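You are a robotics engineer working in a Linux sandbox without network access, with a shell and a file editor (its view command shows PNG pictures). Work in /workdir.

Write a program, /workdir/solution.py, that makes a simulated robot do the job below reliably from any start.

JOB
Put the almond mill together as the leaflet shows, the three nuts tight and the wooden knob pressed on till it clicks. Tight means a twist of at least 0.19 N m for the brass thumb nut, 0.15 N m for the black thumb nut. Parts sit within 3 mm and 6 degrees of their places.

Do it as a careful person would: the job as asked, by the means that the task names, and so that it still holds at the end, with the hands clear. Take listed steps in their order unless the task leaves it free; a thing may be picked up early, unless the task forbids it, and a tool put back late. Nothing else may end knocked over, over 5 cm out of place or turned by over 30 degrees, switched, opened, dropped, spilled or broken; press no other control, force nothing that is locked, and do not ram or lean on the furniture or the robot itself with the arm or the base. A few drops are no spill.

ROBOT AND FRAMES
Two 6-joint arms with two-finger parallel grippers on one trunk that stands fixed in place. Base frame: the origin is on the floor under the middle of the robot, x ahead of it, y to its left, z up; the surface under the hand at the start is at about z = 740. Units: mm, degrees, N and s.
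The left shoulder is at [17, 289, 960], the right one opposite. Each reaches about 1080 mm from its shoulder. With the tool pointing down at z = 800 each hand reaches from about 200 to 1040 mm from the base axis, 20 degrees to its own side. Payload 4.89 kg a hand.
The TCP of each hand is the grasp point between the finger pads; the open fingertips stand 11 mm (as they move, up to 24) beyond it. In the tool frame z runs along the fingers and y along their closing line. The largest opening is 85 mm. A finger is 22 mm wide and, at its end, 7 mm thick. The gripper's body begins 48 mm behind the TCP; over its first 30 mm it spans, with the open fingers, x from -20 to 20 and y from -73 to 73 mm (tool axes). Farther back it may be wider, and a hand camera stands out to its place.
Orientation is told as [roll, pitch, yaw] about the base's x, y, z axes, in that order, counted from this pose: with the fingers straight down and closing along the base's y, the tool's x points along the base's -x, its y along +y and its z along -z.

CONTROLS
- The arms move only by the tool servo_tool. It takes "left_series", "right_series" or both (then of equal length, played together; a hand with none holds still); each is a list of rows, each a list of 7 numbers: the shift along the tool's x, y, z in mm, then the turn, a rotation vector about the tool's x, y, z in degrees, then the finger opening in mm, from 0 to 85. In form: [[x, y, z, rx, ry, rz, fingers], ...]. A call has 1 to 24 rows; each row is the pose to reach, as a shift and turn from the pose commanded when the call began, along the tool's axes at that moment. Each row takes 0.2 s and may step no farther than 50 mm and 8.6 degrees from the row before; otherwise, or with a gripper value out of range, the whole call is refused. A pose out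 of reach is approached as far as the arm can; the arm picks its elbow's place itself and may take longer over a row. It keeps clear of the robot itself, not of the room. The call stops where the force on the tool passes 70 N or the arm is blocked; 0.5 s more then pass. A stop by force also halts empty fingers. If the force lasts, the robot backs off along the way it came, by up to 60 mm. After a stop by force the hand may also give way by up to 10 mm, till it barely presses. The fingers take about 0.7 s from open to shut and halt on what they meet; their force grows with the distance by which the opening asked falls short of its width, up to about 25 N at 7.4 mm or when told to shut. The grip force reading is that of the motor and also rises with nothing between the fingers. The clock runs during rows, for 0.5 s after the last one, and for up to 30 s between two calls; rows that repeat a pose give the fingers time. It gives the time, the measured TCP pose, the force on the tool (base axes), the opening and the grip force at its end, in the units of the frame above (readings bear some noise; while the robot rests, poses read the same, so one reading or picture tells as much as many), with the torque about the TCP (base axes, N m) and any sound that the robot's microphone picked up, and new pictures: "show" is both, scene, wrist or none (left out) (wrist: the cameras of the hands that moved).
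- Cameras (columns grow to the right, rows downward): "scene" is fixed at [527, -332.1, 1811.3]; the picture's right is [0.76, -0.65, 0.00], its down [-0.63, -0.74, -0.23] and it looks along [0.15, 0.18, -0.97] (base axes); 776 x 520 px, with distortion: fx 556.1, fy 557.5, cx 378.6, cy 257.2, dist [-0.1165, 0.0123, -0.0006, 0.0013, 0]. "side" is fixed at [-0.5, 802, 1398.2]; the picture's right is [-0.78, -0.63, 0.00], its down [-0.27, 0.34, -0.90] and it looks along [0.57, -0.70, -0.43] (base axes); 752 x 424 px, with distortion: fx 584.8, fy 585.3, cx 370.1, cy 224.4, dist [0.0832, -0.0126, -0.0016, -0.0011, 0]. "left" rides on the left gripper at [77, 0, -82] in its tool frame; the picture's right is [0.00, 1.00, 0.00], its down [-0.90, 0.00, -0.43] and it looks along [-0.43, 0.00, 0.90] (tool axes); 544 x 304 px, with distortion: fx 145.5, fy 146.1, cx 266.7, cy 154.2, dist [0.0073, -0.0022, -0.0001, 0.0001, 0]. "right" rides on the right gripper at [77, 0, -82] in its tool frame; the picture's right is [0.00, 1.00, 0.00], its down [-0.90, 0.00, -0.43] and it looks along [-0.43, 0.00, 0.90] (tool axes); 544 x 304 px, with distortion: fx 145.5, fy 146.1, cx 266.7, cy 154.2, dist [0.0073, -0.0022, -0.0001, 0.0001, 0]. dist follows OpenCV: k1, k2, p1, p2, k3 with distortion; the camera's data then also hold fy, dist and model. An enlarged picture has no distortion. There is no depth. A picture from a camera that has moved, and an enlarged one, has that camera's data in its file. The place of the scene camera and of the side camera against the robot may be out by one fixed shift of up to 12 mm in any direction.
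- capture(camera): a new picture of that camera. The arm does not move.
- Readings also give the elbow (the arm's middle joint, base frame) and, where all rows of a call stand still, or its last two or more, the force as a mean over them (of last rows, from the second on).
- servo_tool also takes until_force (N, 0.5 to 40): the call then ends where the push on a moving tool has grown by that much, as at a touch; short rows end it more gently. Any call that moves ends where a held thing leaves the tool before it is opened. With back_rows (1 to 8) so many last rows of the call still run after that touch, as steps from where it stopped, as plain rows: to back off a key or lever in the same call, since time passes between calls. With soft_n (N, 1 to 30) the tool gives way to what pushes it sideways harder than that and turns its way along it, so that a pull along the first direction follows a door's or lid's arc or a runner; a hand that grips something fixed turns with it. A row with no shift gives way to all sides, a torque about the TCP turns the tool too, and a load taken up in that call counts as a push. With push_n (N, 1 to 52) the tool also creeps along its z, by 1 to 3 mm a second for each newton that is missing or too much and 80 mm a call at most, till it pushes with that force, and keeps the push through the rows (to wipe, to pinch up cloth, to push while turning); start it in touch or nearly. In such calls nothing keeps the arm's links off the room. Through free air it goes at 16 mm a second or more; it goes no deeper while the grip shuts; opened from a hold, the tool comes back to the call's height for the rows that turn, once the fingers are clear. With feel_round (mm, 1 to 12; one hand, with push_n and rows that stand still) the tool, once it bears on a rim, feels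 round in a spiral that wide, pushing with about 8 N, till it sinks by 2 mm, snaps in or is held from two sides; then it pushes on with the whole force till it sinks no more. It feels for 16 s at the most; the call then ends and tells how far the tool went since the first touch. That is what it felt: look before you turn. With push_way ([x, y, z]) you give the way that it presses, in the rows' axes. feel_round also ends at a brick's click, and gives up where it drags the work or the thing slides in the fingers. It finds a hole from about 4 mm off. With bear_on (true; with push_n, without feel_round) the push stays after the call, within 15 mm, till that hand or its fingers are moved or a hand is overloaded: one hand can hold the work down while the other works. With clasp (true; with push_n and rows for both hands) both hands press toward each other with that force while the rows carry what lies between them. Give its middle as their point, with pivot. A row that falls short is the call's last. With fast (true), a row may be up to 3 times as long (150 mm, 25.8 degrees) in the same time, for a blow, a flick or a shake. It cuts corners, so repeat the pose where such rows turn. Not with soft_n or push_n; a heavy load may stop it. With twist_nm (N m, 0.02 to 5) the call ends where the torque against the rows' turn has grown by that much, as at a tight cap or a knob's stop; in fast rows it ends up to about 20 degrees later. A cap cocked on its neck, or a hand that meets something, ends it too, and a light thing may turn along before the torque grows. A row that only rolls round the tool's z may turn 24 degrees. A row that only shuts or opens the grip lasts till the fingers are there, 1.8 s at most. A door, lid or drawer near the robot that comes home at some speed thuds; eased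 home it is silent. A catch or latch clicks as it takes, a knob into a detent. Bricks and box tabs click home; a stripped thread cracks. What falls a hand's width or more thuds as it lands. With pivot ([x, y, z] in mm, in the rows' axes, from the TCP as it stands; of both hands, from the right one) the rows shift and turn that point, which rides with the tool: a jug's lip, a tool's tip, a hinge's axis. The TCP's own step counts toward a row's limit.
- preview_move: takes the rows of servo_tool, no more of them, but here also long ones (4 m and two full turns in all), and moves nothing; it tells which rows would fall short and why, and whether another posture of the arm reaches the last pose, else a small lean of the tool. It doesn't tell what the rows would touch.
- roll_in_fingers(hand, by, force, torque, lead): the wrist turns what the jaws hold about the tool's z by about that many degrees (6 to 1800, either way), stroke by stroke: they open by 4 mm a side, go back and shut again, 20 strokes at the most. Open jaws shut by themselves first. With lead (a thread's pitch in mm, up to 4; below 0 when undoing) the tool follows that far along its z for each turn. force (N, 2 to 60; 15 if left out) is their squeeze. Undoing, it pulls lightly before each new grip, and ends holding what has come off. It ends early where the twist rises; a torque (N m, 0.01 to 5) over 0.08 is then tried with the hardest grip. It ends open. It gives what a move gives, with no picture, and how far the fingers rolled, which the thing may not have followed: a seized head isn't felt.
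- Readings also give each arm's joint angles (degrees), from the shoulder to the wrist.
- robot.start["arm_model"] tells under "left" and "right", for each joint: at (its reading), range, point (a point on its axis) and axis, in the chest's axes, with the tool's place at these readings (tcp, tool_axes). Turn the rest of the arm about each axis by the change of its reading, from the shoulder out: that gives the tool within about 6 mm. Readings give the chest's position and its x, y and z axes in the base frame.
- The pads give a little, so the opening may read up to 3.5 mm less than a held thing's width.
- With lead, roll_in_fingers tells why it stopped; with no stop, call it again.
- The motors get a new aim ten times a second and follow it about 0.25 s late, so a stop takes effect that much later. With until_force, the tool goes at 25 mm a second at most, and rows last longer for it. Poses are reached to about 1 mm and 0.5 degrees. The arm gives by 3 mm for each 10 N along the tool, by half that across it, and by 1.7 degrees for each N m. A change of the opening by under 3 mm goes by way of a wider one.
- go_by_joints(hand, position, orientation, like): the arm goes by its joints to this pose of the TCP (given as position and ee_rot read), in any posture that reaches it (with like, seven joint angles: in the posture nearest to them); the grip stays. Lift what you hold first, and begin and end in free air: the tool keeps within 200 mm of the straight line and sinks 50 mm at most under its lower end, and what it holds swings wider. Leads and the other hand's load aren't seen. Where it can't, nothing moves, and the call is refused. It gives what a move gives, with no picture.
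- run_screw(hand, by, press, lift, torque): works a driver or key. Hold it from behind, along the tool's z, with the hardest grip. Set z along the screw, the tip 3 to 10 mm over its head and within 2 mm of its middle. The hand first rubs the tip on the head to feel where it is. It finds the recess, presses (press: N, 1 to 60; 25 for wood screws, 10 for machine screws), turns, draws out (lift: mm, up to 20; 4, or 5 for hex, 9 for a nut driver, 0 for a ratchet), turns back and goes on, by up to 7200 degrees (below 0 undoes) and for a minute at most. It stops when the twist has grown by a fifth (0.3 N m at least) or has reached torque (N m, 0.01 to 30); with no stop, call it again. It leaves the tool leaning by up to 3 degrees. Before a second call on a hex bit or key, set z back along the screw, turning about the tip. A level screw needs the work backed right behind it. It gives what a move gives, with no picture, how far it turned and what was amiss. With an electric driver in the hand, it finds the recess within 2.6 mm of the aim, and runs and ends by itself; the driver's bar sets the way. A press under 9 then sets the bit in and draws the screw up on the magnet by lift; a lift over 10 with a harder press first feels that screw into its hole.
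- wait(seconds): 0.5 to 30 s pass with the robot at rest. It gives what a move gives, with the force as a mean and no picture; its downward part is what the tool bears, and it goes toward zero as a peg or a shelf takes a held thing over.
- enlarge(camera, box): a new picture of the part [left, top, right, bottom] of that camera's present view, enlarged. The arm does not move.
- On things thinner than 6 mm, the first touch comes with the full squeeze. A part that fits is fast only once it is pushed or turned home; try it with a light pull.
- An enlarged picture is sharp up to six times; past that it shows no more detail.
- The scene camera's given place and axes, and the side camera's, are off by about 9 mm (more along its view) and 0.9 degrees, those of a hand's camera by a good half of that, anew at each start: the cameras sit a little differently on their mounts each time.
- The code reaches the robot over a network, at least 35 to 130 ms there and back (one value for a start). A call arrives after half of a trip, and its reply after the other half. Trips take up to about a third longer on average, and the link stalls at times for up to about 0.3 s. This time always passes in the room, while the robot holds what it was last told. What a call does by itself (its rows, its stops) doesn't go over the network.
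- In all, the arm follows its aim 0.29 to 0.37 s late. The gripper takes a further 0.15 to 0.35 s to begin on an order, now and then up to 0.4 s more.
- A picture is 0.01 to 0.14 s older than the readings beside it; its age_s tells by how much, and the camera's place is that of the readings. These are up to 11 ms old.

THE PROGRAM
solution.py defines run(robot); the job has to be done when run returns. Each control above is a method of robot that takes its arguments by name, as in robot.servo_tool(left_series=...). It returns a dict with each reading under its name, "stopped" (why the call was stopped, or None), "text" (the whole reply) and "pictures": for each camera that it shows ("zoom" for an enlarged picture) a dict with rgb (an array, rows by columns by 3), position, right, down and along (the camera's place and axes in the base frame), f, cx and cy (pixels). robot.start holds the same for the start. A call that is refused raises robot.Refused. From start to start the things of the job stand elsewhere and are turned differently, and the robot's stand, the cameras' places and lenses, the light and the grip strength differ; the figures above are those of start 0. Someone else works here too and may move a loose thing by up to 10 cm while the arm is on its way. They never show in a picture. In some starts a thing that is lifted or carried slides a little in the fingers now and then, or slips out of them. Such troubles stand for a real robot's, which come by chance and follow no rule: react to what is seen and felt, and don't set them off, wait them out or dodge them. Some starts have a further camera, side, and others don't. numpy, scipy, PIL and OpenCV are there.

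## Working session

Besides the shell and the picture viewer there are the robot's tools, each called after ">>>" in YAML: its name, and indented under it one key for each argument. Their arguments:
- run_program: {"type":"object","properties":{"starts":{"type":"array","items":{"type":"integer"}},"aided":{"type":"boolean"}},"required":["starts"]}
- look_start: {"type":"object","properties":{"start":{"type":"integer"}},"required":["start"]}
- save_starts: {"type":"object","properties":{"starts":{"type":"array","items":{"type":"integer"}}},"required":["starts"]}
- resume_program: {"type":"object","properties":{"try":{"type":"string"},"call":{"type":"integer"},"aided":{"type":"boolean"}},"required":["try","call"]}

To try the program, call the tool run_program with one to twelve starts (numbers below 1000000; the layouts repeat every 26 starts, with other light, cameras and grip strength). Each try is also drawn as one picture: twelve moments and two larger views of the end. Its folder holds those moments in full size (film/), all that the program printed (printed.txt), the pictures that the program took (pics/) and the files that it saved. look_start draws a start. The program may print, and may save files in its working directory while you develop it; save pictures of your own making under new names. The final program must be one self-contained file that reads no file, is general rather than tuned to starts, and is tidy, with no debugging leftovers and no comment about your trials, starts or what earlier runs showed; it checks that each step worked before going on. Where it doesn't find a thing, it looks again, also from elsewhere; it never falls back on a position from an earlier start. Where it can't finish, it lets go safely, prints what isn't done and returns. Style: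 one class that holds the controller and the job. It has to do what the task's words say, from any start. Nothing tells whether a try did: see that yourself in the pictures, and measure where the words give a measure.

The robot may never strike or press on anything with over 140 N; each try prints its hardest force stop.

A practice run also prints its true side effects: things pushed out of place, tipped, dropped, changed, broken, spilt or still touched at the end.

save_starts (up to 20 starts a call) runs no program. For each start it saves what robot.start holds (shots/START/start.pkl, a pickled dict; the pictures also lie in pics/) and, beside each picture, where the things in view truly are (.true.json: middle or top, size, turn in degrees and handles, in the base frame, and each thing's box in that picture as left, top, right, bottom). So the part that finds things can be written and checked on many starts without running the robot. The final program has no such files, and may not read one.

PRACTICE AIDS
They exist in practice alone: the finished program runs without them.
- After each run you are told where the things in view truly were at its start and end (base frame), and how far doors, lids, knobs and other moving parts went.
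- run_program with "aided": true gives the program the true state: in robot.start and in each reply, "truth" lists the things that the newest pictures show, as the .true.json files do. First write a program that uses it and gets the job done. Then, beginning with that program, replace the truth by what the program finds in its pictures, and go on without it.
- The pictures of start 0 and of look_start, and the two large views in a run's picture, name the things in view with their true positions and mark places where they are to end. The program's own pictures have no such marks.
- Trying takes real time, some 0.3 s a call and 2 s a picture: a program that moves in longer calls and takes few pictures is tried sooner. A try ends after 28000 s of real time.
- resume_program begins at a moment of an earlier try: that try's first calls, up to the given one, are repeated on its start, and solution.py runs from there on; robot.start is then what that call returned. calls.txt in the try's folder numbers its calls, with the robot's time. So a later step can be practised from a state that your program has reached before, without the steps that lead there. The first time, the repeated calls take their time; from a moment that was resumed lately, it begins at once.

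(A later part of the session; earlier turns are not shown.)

```bash
cd /workdir/dev; cat src/e_ctrl.py
```

```text
# ---------------------------------------------------------------- the job

ROW_SHIFT, ROW_TURN, ROWS_A_CALL = 45.0, 8.0, 20
TABLE_HEIGHT = 740.0
MOST_TILT = 61.0


class Trouble(Exception):
    """A step did not go as it should."""


def make_thing(kind, at, margin=3.0):
    """Something in the room. `seat` is its pose on the mill body, `held` its pose in a hand."""
    return Rec(kind=kind, pose=at, margin=margin, seat=None, held=None)


def fixture(solids, at, margin):
    return make_thing(Rec(name="fixture", form=shape(solids, grain=500)), at, margin)


def crowding(gaps):
    """What it costs to come this near to things; infinite where they would be touched."""
    return np.inf if gaps.min() < 0 else np.sum(np.clip(1 - gaps / 12, 0, 1) ** 2)


class MillJob:
    """Controls both arms and does the leaflet's steps."""

    def __init__(self, robot):
        self.robot = robot
        self.readings = dict(robot.start)
        self.lens = {name: Rec(f=p["f"], centre=np.array([p["cx"], p["cy"]]), size=np.array(p["rgb"].shape[1::-1]))
                     for name, p in robot.start["pictures"].items()}
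        self.base = {hand: np.add(robot.start["chest position"], robot.start["arm_model"][hand]["point"][0])
                     for hand in SIDES}
        self.opening = dict.fromkeys(SIDES, FULL_OPENING)
        self.mount = dict.fromkeys(SIDES, CAMERA_MOUNT)
        self.load = dict.fromkeys(SIDES)
        self.table = fixture([box(-500, 2500, -2000, 2000, -500, 0)], shift(z=TABLE_HEIGHT), 0.3)
        self.fixtures = []
        self.things = []
        self.body = None

    # ------------------------------------------------------------ readings and plain moves

    def call(self, control, **arguments):
        reply = getattr(self.robot, control)(**arguments)
        self.readings.update(reply)
        for hand, thing in self.load.items():
            if thing:
                thing.pose = self.tool(hand) @ thing.held
        return reply

    def tool(self, hand):
        roll, pitch, yaw = self.readings[hand + "_ee_rot"]
        return pose(self.readings[hand + "_position"], yaw, pitch, roll) @ DOWN

    def width(self, hand):
        return self.readings[hand + "_width"]

    def force(self, hand):
        return np.array(self.readings[hand + "_contact_force"], float)

    def table_height(self):
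        return self.table.pose[2, 3]

    def posture(self, hand, tools):
        return arm_posture(SIDES[hand], self.base[hand], np.array(tools))

    def play(self, hand, poses, **options):
        """Moves the tool through the poses, a row each, and returns the last reply."""
        for first in range(0, len(poses), ROWS_A_CALL):
            part_way = poses[first:first + ROWS_A_CALL]
            rows = [[*untwist(inv(self.tool(hand)) @ p).tolist(), self.opening[hand]] for p in part_way]
            reply = self.call("servo_tool", **{hand + "_series": rows}, **options)
            self.check_load(hand)
            if reply["stopped"] or options:
                break
            if length(untwist(inv(self.tool(hand)) @ part_way[-1])) > 12:
                raise Trouble(f"the {hand} arm fell short")
        if reply["stopped"] and not options:
            raise Trouble(f"the {hand} arm was stopped: {reply['stopped']}")
        return reply

    def check_load(self, hand):
        thing = self.load[hand]
        if thing and self.width(hand) < 0.45 * thing.kind.width:
            self.load[hand] = thing.held = None
            raise Trouble(f"the {thing.kind.name} left the fingers")

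    def between(self, hand, corners, step=ROW_SHIFT):
        """Poses along straight lines through the corners, spinning the way that the last joint allows."""
        arm = self.posture(hand, corners)
        states = []
        for corner, about in zip(corners, arm.heading + arm.roll):
            z = corner[:3, 2]
            lean = unit(np.cross([0, 0, -1], z)) * np.degrees(np.arccos(np.clip(-z[2], -1, 1)))
            turn = bearing((inv(twist([0, 0, 0, *lean])) @ corner @ DOWN)[:3, 0])
            states.append(np.r_[corner[:3, 3], lean, about + wrap(turn - about)])
        poses = []
        for a, b in zip(states, states[1:]):
            d = b - a
            n = int(max(length(d[:3]) / step, (length(d[3:6]) + abs(d[6])) / ROW_TURN)) + 1
            poses += [twist(s) @ spin(s[6]) @ DOWN for s in a + np.arange(1, n + 1)[:, None] / n * d]
        return poses

    def line(self, hand, goal, step=ROW_SHIFT, **options):
        return self.play(hand, self.between(hand, [self.tool(hand), goal], step), **options)

    def touch(self, hand, goal, force=5.0, step=10.0):
        """Goes straight toward the goal and tells whether something was met on the way."""
        return bool(self.line(hand, goal, step, until_force=force)["stopped"])

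    def set_fingers(self, hand, opening):
        self.opening[hand] = float(opening)
        self.call("servo_tool", **{hand + "_series": [[0, 0, 0, 0, 0, 0, float(opening)]]})

    # ------------------------------------------------------------ keeping clear

    def gaps(self, hand, tools, opening, load=None, ignore=(), beside=None):
        """The room left to each solid nearby and to the joints' ends, over all these tool poses.

        `beside` is the other hand's pose. Left out, that hand counts as parked unless it holds something.
        """
        tools = np.array(tools)
        arm = self.posture(hand, tools)
        if arm.room.min() < 0:
            return arm.room
        own = gripper(round(opening)).skin
        if load:
            own = np.vstack([own, apply(load.held, load.kind.form.skin)])
        points = np.vstack([apply(tools, own).reshape(-1, 3), arm.balls.reshape(-1, 3)])
        radii = np.r_[np.zeros(len(tools) * len(own)), np.tile(arm.radii, len(tools))]
        other = self.other(hand)
        if beside is None:
            beside = self.tool(other) if self.load[other] else self.rest(other)
        other_arm = self.posture(other, [beside])
        found = [*arm.room, np.min(cdist(points[-radii.nonzero()[0].size:], other_arm.balls[0])
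                                   - radii[radii > 0, None] - other_arm.radii) - 10]
        other_hand = make_thing(Rec(form=gripper(round(self.width(other)))), beside, 1.0)
        lo, hi = (points - radii[:, None]).min(0), (points + radii[:, None]).max(0)
        for thing in [self.table, other_hand, *self.fixtures, *self.things]:
            form = thing.kind.form
            middle = apply(thing.pose, form.middle)
            reach = form.radius + thing.margin + 20
            if thing is load or any(thing is t for t in ignore) or length(np.clip(middle, lo, hi) - middle) > reach:
                continue
            near = cdist(middle[None], points)[0] - radii < reach
            if near.any():
                local = apply(inv(thing.pose), points[near])
                hollow = np.max([-gap(hole, local) for hole in form.holes[:1]], axis=0, initial=-np.inf)
                found += [np.min(np.maximum(gap(solid, local), hollow) - radii[near]) - thing.margin
                          for solid in form.solids]
        return np.array(found)

    @staticmethod
    def other(hand):
        return "left" if hand == "right" else "right"

    def travel(self, hand, goal, opening=None):
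        """Goes to the goal by the lowest and shortest of some ways that keeps clear of everything."""
        start, load = self.tool(hand), self.load[hand]
        openings = {self.width(hand), self.width(hand) if opening is None else opening}

        def room(poses):
            return min(self.gaps(hand, poses, w, load, beside=self.tool(self.other(hand))).min() for w in openings)

        def on_the_way(share, height, pull):
            corner = (start if share < 0.5 else goal).copy()
            corner[:3, 3] += (share - round(share)) * (goal - start)[:3, 3]
            corner[2, 3] = height
            corner[0, 3] -= pull * min(1.0, max(corner[0, 3] - 400, 0) / 300)
            return corner

        top = max(start[2, 3], goal[2, 3])
        ways = [[start, goal]]
        for rise, pull, inset in product((0, 40, 90, 160, 240), (0, 160), (0.25, 0)):
            ways.append([start, on_the_way(inset, top + rise, pull), on_the_way(1 - inset, top + rise, pull), goal])
        at_ends = min(room([start]), room([goal]))
        best = None, min(0.0, at_ends - 0.5)
        for way in ways:
            left = room(self.between(hand, way, 18.0))
            if left > best[1]:
                best = way, left
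            if left > min(14.0, at_ends - 1):
                break
        if best[0] is None:
            raise Trouble(f"no clear way for the {hand} arm")
        if opening is not None:
            self.opening[hand] = float(opening)
        self.play(hand, self.between(hand, best[0]))

    @staticmethod
    def rest(hand):
        return pointing((270, 290 * SIDES[hand], 1060), 0)

    def park(self, hand):
        """Moves an empty hand out of the way."""
        if not self.load[hand] and length((self.tool(hand) - self.rest(hand))[:3, 3]) > 20:
            self.travel(hand, self.rest(hand))

    # ------------------------------------------------------------ close looks

    def look(self, hand, points, margin):
        """An enlarged view from the hand's camera of these points and margin mm round them."""
        lens, camera = self.lens[hand], self.tool(hand) @ self.mount[hand]
        seen = apply(inv(camera), points)
        pixels = project(lens, seen)
        lo, hi = pixels.min(0), pixels.max(0)
        share = np.clip(np.max((hi - lo + 2 * margin * lens.f / max(seen[:, 2].mean(), 30)) / lens.size), 1 / 6, 1)
        half = share * lens.size / 2
        middle = np.clip((lo + hi) / 2, half, lens.size - half)
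        reply = self.call("enlarge", camera=hand, box=[*(middle - half).tolist(), *(middle + half).tolist()])
        view = make_view(reply["pictures"]["zoom"], camera)
        view.covers = [(gripper(round(self.width(h))), self.tool(h), 1.5) for h in SIDES]
        return view

    def look_at(self, hand, thing, margin):
        return self.look(hand, apply(thing.pose, thing.kind.form.skin), margin)

    def edges(self, view, thing, at):
        covers = [(t.kind.form, t.pose, 0.6) for t in self.things if t is not thing]
        return edges_seen(view, thing.kind, at, covers)

    def fit_on_level(self, view, thing, reach, turn, at=None):
        """Where the thing is in the view, within reach mm and turn degrees of where it was thought to be."""
        at = thing.pose if at is None else at
        turn_step = np.degrees(1.0 / thing.kind.form.radius)
        for reach, turn, step in ((reach, turn, max(1.0, reach / 16)), (2.0, min(turn, 2 * turn_step), 0.5)):
            turns = [nudged(at, [0, 0, 0, 0, 0, a]) for a in span(turn, turn_step * step)]
            edges = self.edges(view, thing, at)
            at, score = search(view, edges, turns, lattice(span(reach, step), span(reach, step), [0]), step)
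        fit = refine(view, edges, lambda x: nudged(at, [*x[:3], 0, 0, x[3]]), [2, 2, 0.15, 3], (3, 2.5, 2))
        fit.score = score
        return fit

    def find_mill(self, hand):
        """Looks at the mill, as far as it is built, and follows it if it has shifted a little."""
        built = [t for t in self.things if t.seat is not None]
        view = self.look(hand, np.vstack([apply(t.pose, t.kind.form.skin) for t in built]), 0)
        each = [(t.seat, self.edges(view, t, t.pose)) for t in built]
        edges = Rec(points=np.vstack([apply(seat, e.points) for seat, e in each]),
                    tangents=np.vstack([e.tangents @ seat[:3, :3].T for seat, e in each]))
        at = self.body.pose
        fit = refine(view, edges, lambda x: nudged(at, [*x[:2], 0, 0, 0, x[2]]), [0.2, 0.2, 0.1], (3, 2, 2))
        if fit.support < 0.55:
            turns = [nudged(at, [0, 0, 0, 0, 0, a]) for a in span(4, 0.7)]
            at = search(view, edges, turns, lattice(span(8, 0.8), span(8, 0.8), [0]), 0.8)[0]
            wider = refine(view, edges, lambda x: nudged(at, [*x[:2], 0, 0, 0, x[2]]), [1, 1, 1], (3, 2, 2))
            fit = wider if wider.support > fit.support + 0.08 else fit
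        if fit.support < 0.4:
            raise Trouble("the mill is not where it was")
        self.move_body(fit.pose)

    def move_body(self, at):
        for thing in self.things:
            if thing.seat is not None:
                thing.pose = at @ thing.seat

    def views_round_body(self, hand):
        target = apply(self.body.pose, [0, 0, 60])
        heading = self.posture(hand, [pointing(target, 0)]).heading[0]
        for turn, least_tilt in ((-110, 0), (-30, 35), (35, 0), (110, 25)):
            for tilt, height in product(range(least_tilt, 50, 10), (175, 215)):
                spot = pointing(target, heading, tilt) @ spin(turn) @ shift(-35, 0, -height)
                if self.gaps(hand, [spot], FULL_OPENING).min() > 10:
                    self.travel(hand, spot, FULL_OPENING)
                    yield self.tool(hand), self.look_at(hand, self.body, 18)
                    break

    def calibrate(self, hand):
        """Finds how the hand's camera sits on its mount, and the body's pose, from views all round the body."""
        def misses(x):
            at = nudged(self.body.pose, [*x[6:9], 0, 0, x[9]]) @ middle
            each = [untwist(inv(at) @ tool @ CAMERA_MOUNT @ twist(x[:6]) @ s @ middle) / [0.2, 0.2, 0.4, 0.2, 0.2, 0.1]
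                    for tool, s in seen]
            return np.concatenate([*each, x[:6] / [5, 5, 8, 0.6, 0.6, 0.6], [(at[2, 3] - 60 - TABLE_HEIGHT) / 0.3]])

        views, middle = list(self.views_round_body(hand)), shift(z=60)
        for rough in (True, False, False):
            seen = []
            for tool, view in views:
                view.camera, at = tool @ self.mount[hand], self.body.pose
                if rough:
                    at = self.fit_on_level(view, self.body, 24, 4).pose
                    shifts = lattice(span(7.5, 1.5), span(7.5, 1.5), span(12, 1.5))
                    at = search(view, self.edges(view, self.body, at), [at], shifts, 1.5)[0]
                fit = refine(view, self.edges(view, self.body, at), lambda x: at @ twist(x), [5, 5, 8, 1, 1, 1])
                if fit.support > 0.5:
                    seen.append((tool, inv(view.camera) @ fit.pose))
            if len(seen) < 3:
                raise Trouble(f"the {hand} camera does not see the body well")
            found = least_squares(misses, np.zeros(10), loss="soft_l1", f_scale=2)
            self.mount[hand] = CAMERA_MOUNT @ twist(found.x[:6])
            self.move_body(nudged(self.body.pose, [*found.x[6:9], 0, 0, found.x[9]]))
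        if np.sqrt(np.mean(found.fun ** 2)) > 3:
            raise Trouble(f"the {hand} camera's views of the body disagree")
        self.table.pose[2, 3] = self.body.pose[2, 3]
        return found.x, found.fun

    # ------------------------------------------------------------ taking hold

    def grips(self, thing):
        """The ways to hold a thing as it lies, each as the tool's pose in the thing's frame."""
        kind, tip = thing.kind, finger_tip(thing.kind.width)
        band = np.array([[kind.grip_x or 0, 0, z] for z in np.linspace(*kind.band, 9)])
        shifts = lattice(span(10, 1), [0], np.arange(-24, 16, 0.5))
        corners = shifts[:, None] + [[-11, 0, tip], [11, 0, tip]]
        found = []
        for around, tilt in product(range(0, 360, 15 if kind.grip_x is None else 180), range(-165, 181, 15)):
            grip = pointing(band.mean(0), around, tilt) @ shift(z=-tip)
            tool = thing.pose @ grip
            if tool[2, 2] > -np.cos(np.radians(MOST_TILT)) or abs(tool[2, 1]) > 0.14:
                continue
            on_pad = apply(inv(grip), band) - shifts[:, None]
            inset = np.minimum(11 - abs(on_pad[..., 0]), np.minimum(tip - on_pad[..., 2], on_pad[..., 2] - tip + 37))
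            cover = np.clip(inset + 0.5, 0, 3.5).mean(1) / 3.5 - 0.004 * length(shifts)
            cover[apply(tool, corners)[..., 2].min(1) < self.table_height() + 1.3] = 0
            if abs(tilt) <= 90:
                cover[apply(grip, corners)[..., 2].min(1) < kind.floor] = 0
            if cover.max() > 0.15:
                found.append(Rec(at=grip @ shift(*shifts[cover.argmax()]),
                                 cost=np.degrees(np.arccos(min(-tool[2, 2], 1))) / 18 + 1 - cover.max()))
        return sorted(found, key=lambda g: g.cost)

    def hover_height(self, thing, tool):
        """How far to raise the tool from its grip for the fingers to be well above the thing."""
        top = apply(thing.pose, thing.kind.form.skin)[:, 2].max()
        return top + 30 - apply(tool, gripper(round(thing.kind.width)).skin)[:, 2].min()

    @staticmethod
    def open_for(thing, play=12.0):
        return min(FULL_OPENING, thing.kind.width + play)

    def pick_cost(self, hand, thing, grip):
        tool = thing.pose @ grip
        if self.posture(hand, [tool]).room.min() < 0:
            return np.inf
        stroke = [raised(tool, h) for h in np.linspace(0, self.hover_height(thing, tool), 3)]
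        return crowding(self.gaps(hand, stroke, self.open_for(thing)))

    def plan(self, thing, goals, place_cost, hands=SIDES):
        """The best hand, grip and goal among those with which the thing can be both taken and placed."""
        best, known = Rec(cost=np.inf), {}
        for grip, hand in product(self.grips(thing), hands):
            if grip.cost + 2.5 > best.cost:
                break
            rolls = self.posture(hand, [self.tool(hand), thing.pose @ grip.at, *(g @ grip.at for g in goals)]).roll
            taking = grip.cost + self.pick_cost(hand, thing, grip.at) + abs(rolls[1] - rolls[0]) / 300
            taking += length(thing.pose[:2, 3] - self.tool(hand)[:2, 3]) / 1500
            for goal, roll in zip(goals, rolls[2:]) if taking < best.cost else ():
                key = hand, *np.rint((goal @ grip.at)[:3] * [20, 20, 20, 0.5]).ravel()
                if key not in known:
                    known[key] = place_cost(hand, goal, grip.at)
                cost = taking + known[key] + abs(roll - rolls[1]) / 300
                if cost < best.cost:
                    best = Rec(cost=cost, hand=hand, grip=grip.at, goal=goal)
        return best if best.cost < np.inf else None

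    def lowering_cost(self, thing, lift, upright=False):
        """A place_cost for bringing the thing straight down from lift mm above its goal."""
        def cost(hand, goal, grip):
            tool = goal @ grip
            if tool[2, 2] > -np.cos(np.radians(3 if upright else MOST_TILT)):
                return np.inf
            if self.posture(hand, [tool]).room.min() < 0:
                return np.inf
            stroke = [raised(tool, h) for h in np.linspace(0, lift, int(lift / 30) + 2)]
            return crowding(self.gaps(hand, stroke, self.open_for(thing, 6), ignore=[thing]))
        return cost

    def take(self, thing, plan):
        """Looks at the thing from just above, grips it and lifts it. False if it lies otherwise than planned for."""
        hand, kind = plan.hand, thing.kind
        self.park(self.other(hand))
        planned = thing.pose @ plan.grip
        height = self.hover_height(thing, planned)
        self.travel(hand, raised(planned, height), self.open_for(thing))
        self.find_loose(hand, thing)
        if abs(untwist(inv(planned) @ thing.pose @ plan.grip)).max() > 6:
            return False
        tool = thing.pose @ plan.grip
        self.line(hand, raised(tool, height - 25))
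        if self.touch(hand, tool, 8):
            self.line(hand, raised(tool, height))
            raise Trouble(f"the fingers met something on the way to the {kind.name}")
        self.set_fingers(hand, 0)
        if not -4.5 < self.width(hand) - kind.width < 2.5:
            self.set_fingers(hand, self.open_for(thing))
            self.line(hand, raised(tool, height))
            raise Trouble(f"the {kind.name} is not between the fingers")
        off = untwist(inv(self.tool(hand)) @ tool) * [1, 0, 1, 0, 1, 0]
        thing.held, thing.seat, self.load[hand] = twist(off) @ inv(plan.grip), None, thing
        self.line(hand, raised(self.tool(hand), 35), 15)
        self.check_hold(hand)
        return True

    def find_loose(self, hand, thing):
        kind = thing.kind
        turn = 0 if kind.turns is None else 45 if kind.turns == 90 else 6
        fit = self.fit_on_level(self.look_at(hand, thing, 14), thing, 12, turn)
        if fit.support < 0.4:
            raise Trouble(f"the {kind.name} is not where it was")
        thing.pose = fit.pose

    def check_hold(self, hand):
        """Looks at how the load sits between the pads."""
        thing = self.load[hand]
        view, tool = self.look_at(hand, thing, 6), self.tool(hand)
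        at = thing.pose
        fit = refine(view, self.edges(view, thing, at),
                     lambda x: tool @ twist([*x[:3], 0, x[3], 0]) @ thing.held @ spin(x[4]),
                     [1, 0.1, 0.3, 0.7, 3 if thing.kind.turns == 90 else 0.2])
        thing.pose, thing.held = fit.pose, inv(tool) @ fit.pose
        return fit

    def let_go(self, hand, lift):
        thing, self.load[hand] = self.load[hand], None
        thing.held = None
        self.set_fingers(hand, self.open_for(thing, 6))
        self.line(hand, raised(self.tool(hand), lift), 30)
```

```bash
cd /workdir/dev; cat src/g_job.py harness.py xlib.py x1.py x3.py fake.py ld.py m.py
```

```text
    # ------------------------------------------------------------ bringing parts

    def fetch(self, thing, goals, place_cost):
        """Takes the thing in a grip that suits one of the goals, setting it down elsewhere first if need be."""
        for _ in range(5):
            plan = self.plan(thing, goals, place_cost)
            if plan is None:
                self.set_aside(thing)
            elif self.take(thing, plan):
                return plan
        raise Trouble(f"no way to take the {thing.kind.name}")

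    def drawer_lane(self):
        return fixture([box(-60, 60, -185, -40, 0, 60)], self.body.pose, 0.0)

    def free_spots(self, thing):
        """Places on the table in easy reach with room all round, the best first."""
        spots = lattice(np.arange(440, 800, 30), np.arange(-360, 240, 30), [self.table_height() + 4])
        room = np.full(len(spots), 90.0 + thing.kind.form.radius)
        for other in [self.drawer_lane(), *self.fixtures, *self.things]:
            for solid in other.kind.form.solids if other is not thing else ():
                room = np.minimum(room, gap(solid, apply(inv(other.pose), spots)))
        cost = length(spots - thing.pose[:3, 3]) / 8 + length(spots[:, :2] - [560, -40]) / 6 - room
        return [spots[k] - [0, 0, 4] for k in np.argsort(cost) if room[k] > thing.kind.form.radius + 20]

    def set_aside(self, thing):
        """Stands the thing upright on a free spot."""
        middle = shift(*-thing.kind.form.middle[:2])
        for spot in self.free_spots(thing)[:30:10]:
            goals = [pose(spot, yaw) @ middle for yaw in range(0, 360, 30)]
            for _ in range(3):
                plan = self.plan(thing, goals, self.lowering_cost(thing, 50))
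                if plan is None:
                    break
                if self.take(thing, plan):
                    return self.put_down(plan.hand, plan.goal)
        raise Trouble(f"no way to move the {thing.kind.name}")

    def holding(self, hand, at):
        """The tool pose that holds the load at this pose."""
        return at @ inv(self.load[hand].held)

    def put_down(self, hand, goal):
        self.travel(hand, self.holding(hand, raised(goal, 45)))
        self.check_hold(hand)
        self.line(hand, self.holding(hand, raised(goal, 8)))
        self.touch(hand, self.holding(hand, raised(goal, -2)), 4, 3)
        self.load[hand].pose = goal
        self.let_go(hand, 50)

    def bring(self, thing, seat, lift, upright=False):
        """Fetches the thing and holds it lift mm over its seat. Returns the hand and the seat, turned as it suits."""
        seats = [seat @ spin(a) for a in range(0, 360, thing.kind.turns or 15)]
        plan = self.fetch(thing, [self.body.pose @ s for s in seats], self.lowering_cost(thing, lift, upright))
        seat = inv(self.body.pose) @ plan.goal
        self.travel(plan.hand, self.holding(plan.hand, raised(plan.goal, lift)))
        self.find_mill(plan.hand)
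        self.check_hold(plan.hand)
        return plan.hand, seat

    def height_over(self, thing, seat):
        return thing.pose[2, 3] - (self.body.pose @ seat)[2, 3]

    def over(self, hand, seat, height):
        return self.holding(hand, raised(self.body.pose @ seat, height))

    def aim(self, hand, at, tries=4):
        """Steps down to hold the load at this pose, sideways as exactly as the joints resolve."""
        thing = self.load[hand]
        self.line(hand, self.holding(hand, raised(at, 3)))
        for k in range(tries):
            tool, miss = self.tool(hand), at[:3, 3] - thing.pose[:3, 3]
            if k and length(miss[:2]) < 0.3:
                break
            self.line(hand, shift(*miss[:2], miss[2] + 2 * (k % 2)) @ tool)

    def sink(self, hand, depth):
        """Lowers the tool by so little that it cannot press hard, and returns the push that it then meets."""
        before, goal = self.force(hand), raised(self.tool(hand), -depth)
        self.play(hand, self.between(hand, [self.tool(hand), goal], 3) + [goal] * 2)
        return self.force(hand)[2] - before[2]



# ================================================================ DEV
import pickle, os, time, glob, traceback, json
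np.set_printoptions(suppress=True, precision=2, linewidth=170)
KINDS = {k.name: k for k in (BODY, DRAWER, BUSH, SPINDLE, CONE, RING, HOPPER, BRIDGE, BRASS_NUT, COLLAR, CRANK, BLACK_NUT, KNOB, BLOCK)}
def truth_pose(t):
    k = KINDS[t['name']]; at = pose([*t['centre'][:2], t['foot_top_z'][0]], t['yaw'])
    if k is DRAWER: at = at @ spin(90) @ shift(-28.5)
    if k is CRANK: at = at @ shift(-38.1)
    return at
class Pk(pickle.Pickler):
    def persistent_id(s, o):
        return o.name if isinstance(o, Rec) and getattr(o, 'name', None) in KINDS and hasattr(o, 'creases') else None
class Up(pickle.Unpickler):
    def persistent_load(s, n): return KINDS[n]
_refine = refine
DBG = Rec(n=0, job=None)
def overlay(view, edges, at, name, note=''):
    im = view.rgb[..., ::-1].astype(np.uint8).copy()
    if len(edges.points):
        for q in edge_pixels(view, edges, at)[0]: cv2.circle(im, tuple(np.int32(np.clip(q * 16, -1e6, 1e6))), 9, (0, 0, 255), -1, cv2.LINE_AA, 4)
    cv2.putText(im, note, (2, 12), 0, .42, (255, 255, 0)); os.makedirs('fit', exist_ok=True); cv2.imwrite(f'fit/{name}.jpg', im)
def refine(view, edges, placed, sigma, *a, **k):
    f = _refine(view, edges, placed, sigma, *a, **k)
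    if DBG.job is not None and not getattr(DBG, 'quiet', False):
        DBG.n += 1; who = traceback.extract_stack()[-3].name + '/' + traceback.extract_stack()[-2].name
        note = f'{DBG.job.n}.{DBG.n} {who} sup {f.support:.2f} n {f.count}'
        overlay(view, edges, f.pose, f'{DBG.job.n:03d}_{DBG.n}', note); DBG.job.log('  fit', note, f.x, '->', f.pose[:3, 3], round(bearing(f.pose[:3, 0]), 1))
    return f
class Dev(MillJob):
    def __init__(s, robot):
        DBG.job = s; s.logf = open('log.txt', 'w'); os.makedirs('ck', exist_ok=True)
        if 'arm_model' in robot.start and robot.start.get('clock', 0) == 0:
            MillJob.__init__(s, robot); s.n = 0; s.resumed = False
        else:
            cands = []
            for t, c in RESUME:
                st = Up(open(f'/workdir/runs/{t}/ck/{c}.pkl', 'rb')).load()
                cands.append((abs(st['readings']['clock'] - robot.start.get('clock', st['readings']['clock'])) + sum(length(np.subtract(st['readings'][h + '_position'], robot.start.get(h + '_position', st['readings'][h + '_position']))) for h in SIDES), len(cands), st))
            s.__dict__.update(min(cands)[2]); s.robot = robot; s.resumed = True; s.readings.update(robot.start)
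    def log(s, *a):
        print(*a, file=s.logf, flush=True)
    def say(s, *a):
        print(*a); s.log(*a)
    def save(s):
        st = {k: v for k, v in s.__dict__.items() if k not in ('robot', 'logf')}; st['readings'] = {k: v for k, v in s.readings.items() if k != 'pictures'}
        Pk(open(f'ck/{s.n}.pkl', 'wb')).dump(st)
    def call(s, control, **a):
        s.save(); r = MillJob.call(s, control, **a); s.n += 1; DBG.n = 0
        who = '/'.join(f.name for f in traceback.extract_stack()[:-1] if f.name not in ('play', 'line', '<module>', 'run', 'call', '_run_module_as_main', '_run_code', 'look_at'))[-60:]
        hs = [h for h in SIDES if h + '_series' in a or a.get('hand') == h]
        o = {k: v for k, v in a.items() if not k.endswith('series') and k not in ('box', 'hand', 'camera')}
        txt = [l for l in r['text'].split('\n') if not l.startswith(('left', 'right', 'clock', 'chest', 'hardest press', 'picture', 'truth'))] if hs or control == 'wait' else ''
        s.last = (f"{s.n} t{s.readings['clock']:.0f} {who} {control if control != 'servo_tool' else ''} {o or ''} " + ' '.join(
            f"{h[0].upper()} {r[h + '_position']} {r[h + '_ee_rot']} F{r[h + '_contact_force']} T{r[h + '_wrist_torque']} w{r[h + '_width']}" for h in hs) + f" {r['stopped'] or ''} {' | '.join(txt)[:400]}")
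        s.log(s.last); return r
    def seed(s):
        s.things = [make_thing(KINDS[t['name']], truth_pose(t)) for t in s.readings['truth'] if t['name'] in KINDS]
        s.body = [t for t in s.things if t.kind is BODY][0]; s.body.margin = 0.7; s.body.seat = shift()
    def first(s, kind):
        return [t for t in s.things if t.kind is kind and t.seat is None][0]
    def show(s, *kinds):
        for t in s.readings.get('truth') or []:
            if any(t['name'] == k.name for k in kinds):
                rel = inv(s.body.pose) @ truth_pose(t); s.say('   T', t['name'], rel[:3, 3], 'yaw', round(bearing(rel[:3, 0])), 'tilt', t['tilt'])
def room0(s):
    s.fixtures=[fixture([box(-500,2000,-500,0,0,1500)],shift(0,-650,740),15),fixture([box(0,500,-2000,2000,0,1500)],shift(1085,0,740),15),
      fixture([box(0,4,-213,213,0,305,pose(pitch=30))],pose((872,-140,740),1.5),10),fixture([box(550,950,370,700,0,40)],shift(z=740),10)]
def rel(s,t,seat):
    return untwist(inv(s.body.pose@seat)@t.pose)
def simple(s,kind,seat,entry,catches,upright=False,keep=False):
    t=s.first(kind); lift=entry+25
    hand,seat=s.bring(t,seat,lift,upright)
    s.say(kind.name,hand,'tool',s.readings[hand+'_ee_rot'],'call',s.n)
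    s.aim(hand,raised(s.body.pose@seat,entry+2.5),2)
    for c in catches:
        if s.height_over(t,seat)>c+8 and s.touch(hand,raised(s.tool(hand),c+6-s.height_over(t,seat)),4): raise Trouble('met '+s.last)
        for k,off in enumerate([(0,0,0)]+[(.8*np.cos(a),.8*np.sin(a),0) for a in range(0,6)] if not(kind is CONE and c<30) else [(0,0,a) for a in(0,5,-5,10,-10,15,-15)]):
            s.aim(hand,nudged(s.body.pose@seat,[*off[:2],c+2.5,0,0,off[2]])); r0=rel(s,t,seat)
            f=s.sink(hand,s.height_over(t,seat)-c+1.8); s.say(f'  catch {c} try {k} from',r0,'to',rel(s,t,seat)[:3],'push %.1f'%f)
            if f<2.5: break
        else: raise Trouble('stuck')
    if keep: return hand,t,seat
    if s.height_over(t,seat)>7 and s.touch(hand,raised(s.tool(hand),3-s.height_over(t,seat)),4): raise Trouble('met '+s.last)
    f=s.sink(hand,s.height_over(t,seat)+1.2); s.say('  seat',rel(s,t,seat),'push %.1f'%f)
    s.let_go(hand,lift+10); t.seat=seat; t.pose=s.body.pose@seat; t.margin=1.0
    f=s.fit_on_level(s.look_at(hand,t,8),t,3,45 if kind.turns==90 else 0); s.say('  seen',untwist(inv(t.pose)@f.pose),round(f.support,2),'call',s.n); s.show(kind) if kind is not BUSH else 0
    t.seat=seat@spin(untwist(inv(t.pose)@f.pose)[5]); t.pose=s.body.pose@t.seat
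    return t
RESUME=[]
def room0(s):
    s.fixtures=[fixture([box(-500,2000,-500,0,0,1500)],shift(0,-650,740),15),fixture([box(0,500,-2000,2000,0,1500)],shift(1085,0,740),15),
      fixture([box(0,4,-213,213,0,305,pose(pitch=30))],pose((872,-140,740),1.5),10),fixture([box(550,950,370,700,0,40)],shift(z=740),10)]
def rel(s,t,seat):
    return untwist(inv(s.body.pose@seat)@t.pose)
def simple(s,kind,seat,entry,catches,upright=False,keep=False):
    t=s.first(kind); lift=entry+25
    hand,seat=s.bring(t,seat,lift,upright)
    s.say(kind.name,hand,'tool',s.readings[hand+'_ee_rot'],'call',s.n)
    s.aim(hand,raised(s.body.pose@seat,entry+2.5),2)
    for c in catches:
        if s.height_over(t,seat)>c+8 and s.touch(hand,raised(s.tool(hand),c+6-s.height_over(t,seat)),4): raise Trouble('met '+s.last)
        for k,off in enumerate([(0,0,0)]+[(.8*np.cos(a),.8*np.sin(a),0) for a in range(0,6)] if not(kind is CONE and c<30) else [(0,0,a) for a in(0,5,-5,10,-10,15,-15)]):
            s.aim(hand,nudged(s.body.pose@seat,[*off[:2],c+2.5,0,0,off[2]])); r0=rel(s,t,seat)
            f=s.sink(hand,s.height_over(t,seat)-c+1.8); s.say(f'  catch {c} try {k} from',r0,'to',rel(s,t,seat)[:3],'push %.1f'%f)
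            if f<2.5: break
        else: raise Trouble('stuck')
    if keep: return hand,t,seat
    if s.height_over(t,seat)>7 and s.touch(hand,raised(s.tool(hand),3-s.height_over(t,seat)),4): raise Trouble('met '+s.last)
    f=s.sink(hand,s.height_over(t,seat)+1.2); s.say('  seat',rel(s,t,seat),'push %.1f'%f)
    s.let_go(hand,lift+10); t.seat=seat; t.pose=s.body.pose@seat; t.margin=1.0
    f=s.fit_on_level(s.look_at(hand,t,8),t,3,45 if kind.turns==90 else 0); s.say('  seen',untwist(inv(t.pose)@f.pose),round(f.support,2),'call',s.n); s.show(kind) if kind is not BUSH else 0
    t.seat=seat@spin(untwist(inv(t.pose)@f.pose)[5]); t.pose=s.body.pose@t.seat
    return t
def run(robot):
    s=Dev(robot); s.seed(); room0(s)
    try:
        for h in SIDES: s.park(h)
        for h in ('right','left'):
            s.park(s.other(h)); x,m=s.calibrate(h); s.say(h,x,np.sqrt(np.mean(m**2)),s.body.pose[:3,3],bearing(s.body.pose[:3,0]))
        simple(s,BUSH,shift(z=47.5),8,[7.3])
        sp=simple(s,SPINDLE,shift(z=49.5),15,[14])
        simple(s,CONE,sp.seat@shift(z=19.2),124,[104,18])
        simple(s,RING,shift(z=55.5),137,[5])
        simple(s,HOPPER,shift(z=77.5),115,[7.5])
        simple(s,BRIDGE,shift(z=144),49,[18])
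    except Exception: s.say(traceback.format_exc()[-500:])
    s.save()
def room0(s):
    s.fixtures=[fixture([box(-500,2000,-500,0,0,1500)],shift(0,-650,740),15),fixture([box(0,500,-2000,2000,0,1500)],shift(1085,0,740),15),
      fixture([box(0,4,-213,213,0,305,pose(pitch=30))],pose((872,-140,740),1.5),10),fixture([box(550,950,370,700,0,40)],shift(z=740),10)]
def rel(s,t,seat):
    return untwist(inv(s.body.pose@seat)@t.pose)
def simple(s,kind,seat,entry,catches,upright=False,keep=False):
    t=s.first(kind); lift=entry+25
    hand,seat=s.bring(t,seat,lift,upright)
    s.say(kind.name,hand,'tool',s.readings[hand+'_ee_rot'],'call',s.n)
    s.aim(hand,raised(s.body.pose@seat,entry+2.5),2)
    for c in catches:
        if s.height_over(t,seat)>c+8 and s.touch(hand,raised(s.tool(hand),c+6-s.height_over(t,seat)),4): raise Trouble('met '+s.last)
        for k,off in enumerate([(0,0,0)]+[(.8*np.cos(a),.8*np.sin(a),0) for a in range(0,6)] if not(kind is CONE and c<30) else [(0,0,a) for a in(0,5,-5,10,-10,15,-15)]):
            s.aim(hand,nudged(s.body.pose@seat,[*off[:2],c+2.5,0,0,off[2]])); r0=rel(s,t,seat)
            f=s.sink(hand,s.height_over(t,seat)-c+1.8); s.say(f'  catch {c} try {k} from',r0,'to',rel(s,t,seat)[:3],'push %.1f'%f)
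            if f<2.5: break
        else: raise Trouble('stuck')
    if keep: return hand,t,seat
    if s.height_over(t,seat)>7 and s.touch(hand,raised(s.tool(hand),3-s.height_over(t,seat)),4): raise Trouble('met '+s.last)
    f=s.sink(hand,s.height_over(t,seat)+1.2); s.say('  seat',rel(s,t,seat),'push %.1f'%f)
    s.let_go(hand,lift+10); t.seat=seat; t.pose=s.body.pose@seat; t.margin=1.0
    f=s.fit_on_level(s.look_at(hand,t,8),t,3,45 if kind.turns==90 else 0); s.say('  seen',untwist(inv(t.pose)@f.pose),round(f.support,2),'call',s.n); s.show(kind) if kind is not BUSH else 0
    t.seat=seat@spin(untwist(inv(t.pose)@f.pose)[5]); t.pose=s.body.pose@t.seat
    return t
RESUME=[('012_start0',262)]
def run(robot):
    s=Dev(robot); s.body.seat=shift()
    try:
        simple(s,BUSH,shift(z=144),49,[28.3,7.3])
        simple(s,COLLAR,shift(z=161),32,[11.3])
        sp=[t for t in s.things if t.kind is SPINDLE][0]
        seat=min((sp.seat@shift(z=123.3)@spin(a) for a in range(0,360,90)),key=lambda m:abs(wrap(bearing(m[:3,0])-CRANK_BEARING)))
        cr=simple(s,CRANK,seat,20,[6.8])
        t=s.first(BLACK_NUT)
        hand,seat=s.bring(t,shift(z=180.3),36,True)
        s.aim(hand,raised(s.body.pose@seat,14.5)); s.say(s.n,rel(s,t,seat))
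        for k in range(8):
            f=s.sink(hand,s.height_over(t,seat)-10.5 if k==0 else 1.3); s.say(s.n,rel(s,t,seat),f); 
            if s.force(hand)[2]>3: break
        s.load[hand]=None; t.held=None; t.seat=seat
        def roll(a,dz,w,**k):
            n=int(abs(a)/23.5)+1; rows=[[0,0,dz*i/n,0,0,a*i/n,w] for i in range(1,n+1)]
            r=s.call('servo_tool',**{hand+'_series':rows},**k); return r
        for k in range(4):
            s.set_fingers(hand,34); j=s.posture(hand,[s.tool(hand)]).roll[0]; roll(-(160-j),0,34)
            s.set_fingers(hand,20); r=roll(320,320/360,20,twist_nm=0.08); s.say(s.last[:150]); s.show(BLACK_NUT,CRANK)
            if r['stopped']: break
        s.set_fingers(hand,34); s.line(hand,raised(s.tool(hand),50)); s.look_at(hand,cr,30)
    except Exception: s.say(traceback.format_exc()[-500:])
    s.save()
"kinematic fake robot for planner checks"
import sys,pickle,json,time,os
os.makedirs('/tmp/fake',exist_ok=True);os.chdir('/tmp/fake')
exec(open('/workdir/solution.py').read())
class Fake:
    def __init__(s,n):
        s.start=pickle.load(open(f'/workdir/shots/{n}/start.pkl','rb'));s.st={k:v for k,v in s.start.items() if k!='pictures'}
        T={}
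        for f in glob.glob(f'/workdir/shots/{n}/pics/*.true.json'):
            for t in json.load(open(f))['things']: T[t['name'],tuple(t['centre'])]=t
        s.start['truth']=s.st['truth']=list(T.values());s.st['text']=''
    def servo_tool(s,**a):
        for h in SIDES:
            if h+'_series' in a:
                rows=a[h+'_series'];assert len(rows)<=24;prev=np.eye(4)
                for r in rows:
                    d=untwist(inv(prev)@twist(r));assert length(d[:3])<=50 and length(d[3:])<=8.6,(d,);prev=twist(r)
                T=DBG.job.tool(h)@twist(rows[-1]);s.st[h+'_position']=T[:3,3].round(1).tolist();s.st[h+'_ee_rot']=Rotation.from_matrix((T@DOWN)[:3,:3]).as_euler('xyz',degrees=True).round(1).tolist()
                s.st[h+'_width']=rows[-1][6] or s.want;s.st['clock']+=.2*len(rows)+.6
        return dict(s.st)
def fl(s,hand,thing): s.robot.want=thing.kind.width
Dev.find_loose=fl;Dev.check_hold=lambda s,h:None;Dev.find_mill=lambda s,h:None;Dev.calibrate=lambda s,h:(0,np.zeros(3));Dev.look_at=lambda s,*a:None
Dev.fit_on_level=lambda s,v,t,*a:Rec(pose=t.pose,support=1);Dev.show=lambda s,*a:None
if __name__=='__main__':
    t=time.time();run(Fake(int(sys.argv[1])));print(time.time()-t,DBG.job.readings['clock'])
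"load a checkpoint offline: s=load(try,call)"
import os,sys
exec(open('/workdir/solution.py').read())
def load(t,c):
    s=Dev.__new__(Dev);s.__dict__.update(Up(open(f'/workdir/runs/{t}/ck/{c}.pkl','rb')).load());s.logf=sys.stdout;return s
import sys,glob
from u import *
# m.py out cols files...
fs=[f for a in sys.argv[2:] for f in sorted(glob.glob(a))]
cv2.imwrite('/workdir/dev/a.png',grid([cv2.imread(f) for f in fs],int(sys.argv[1])))
```

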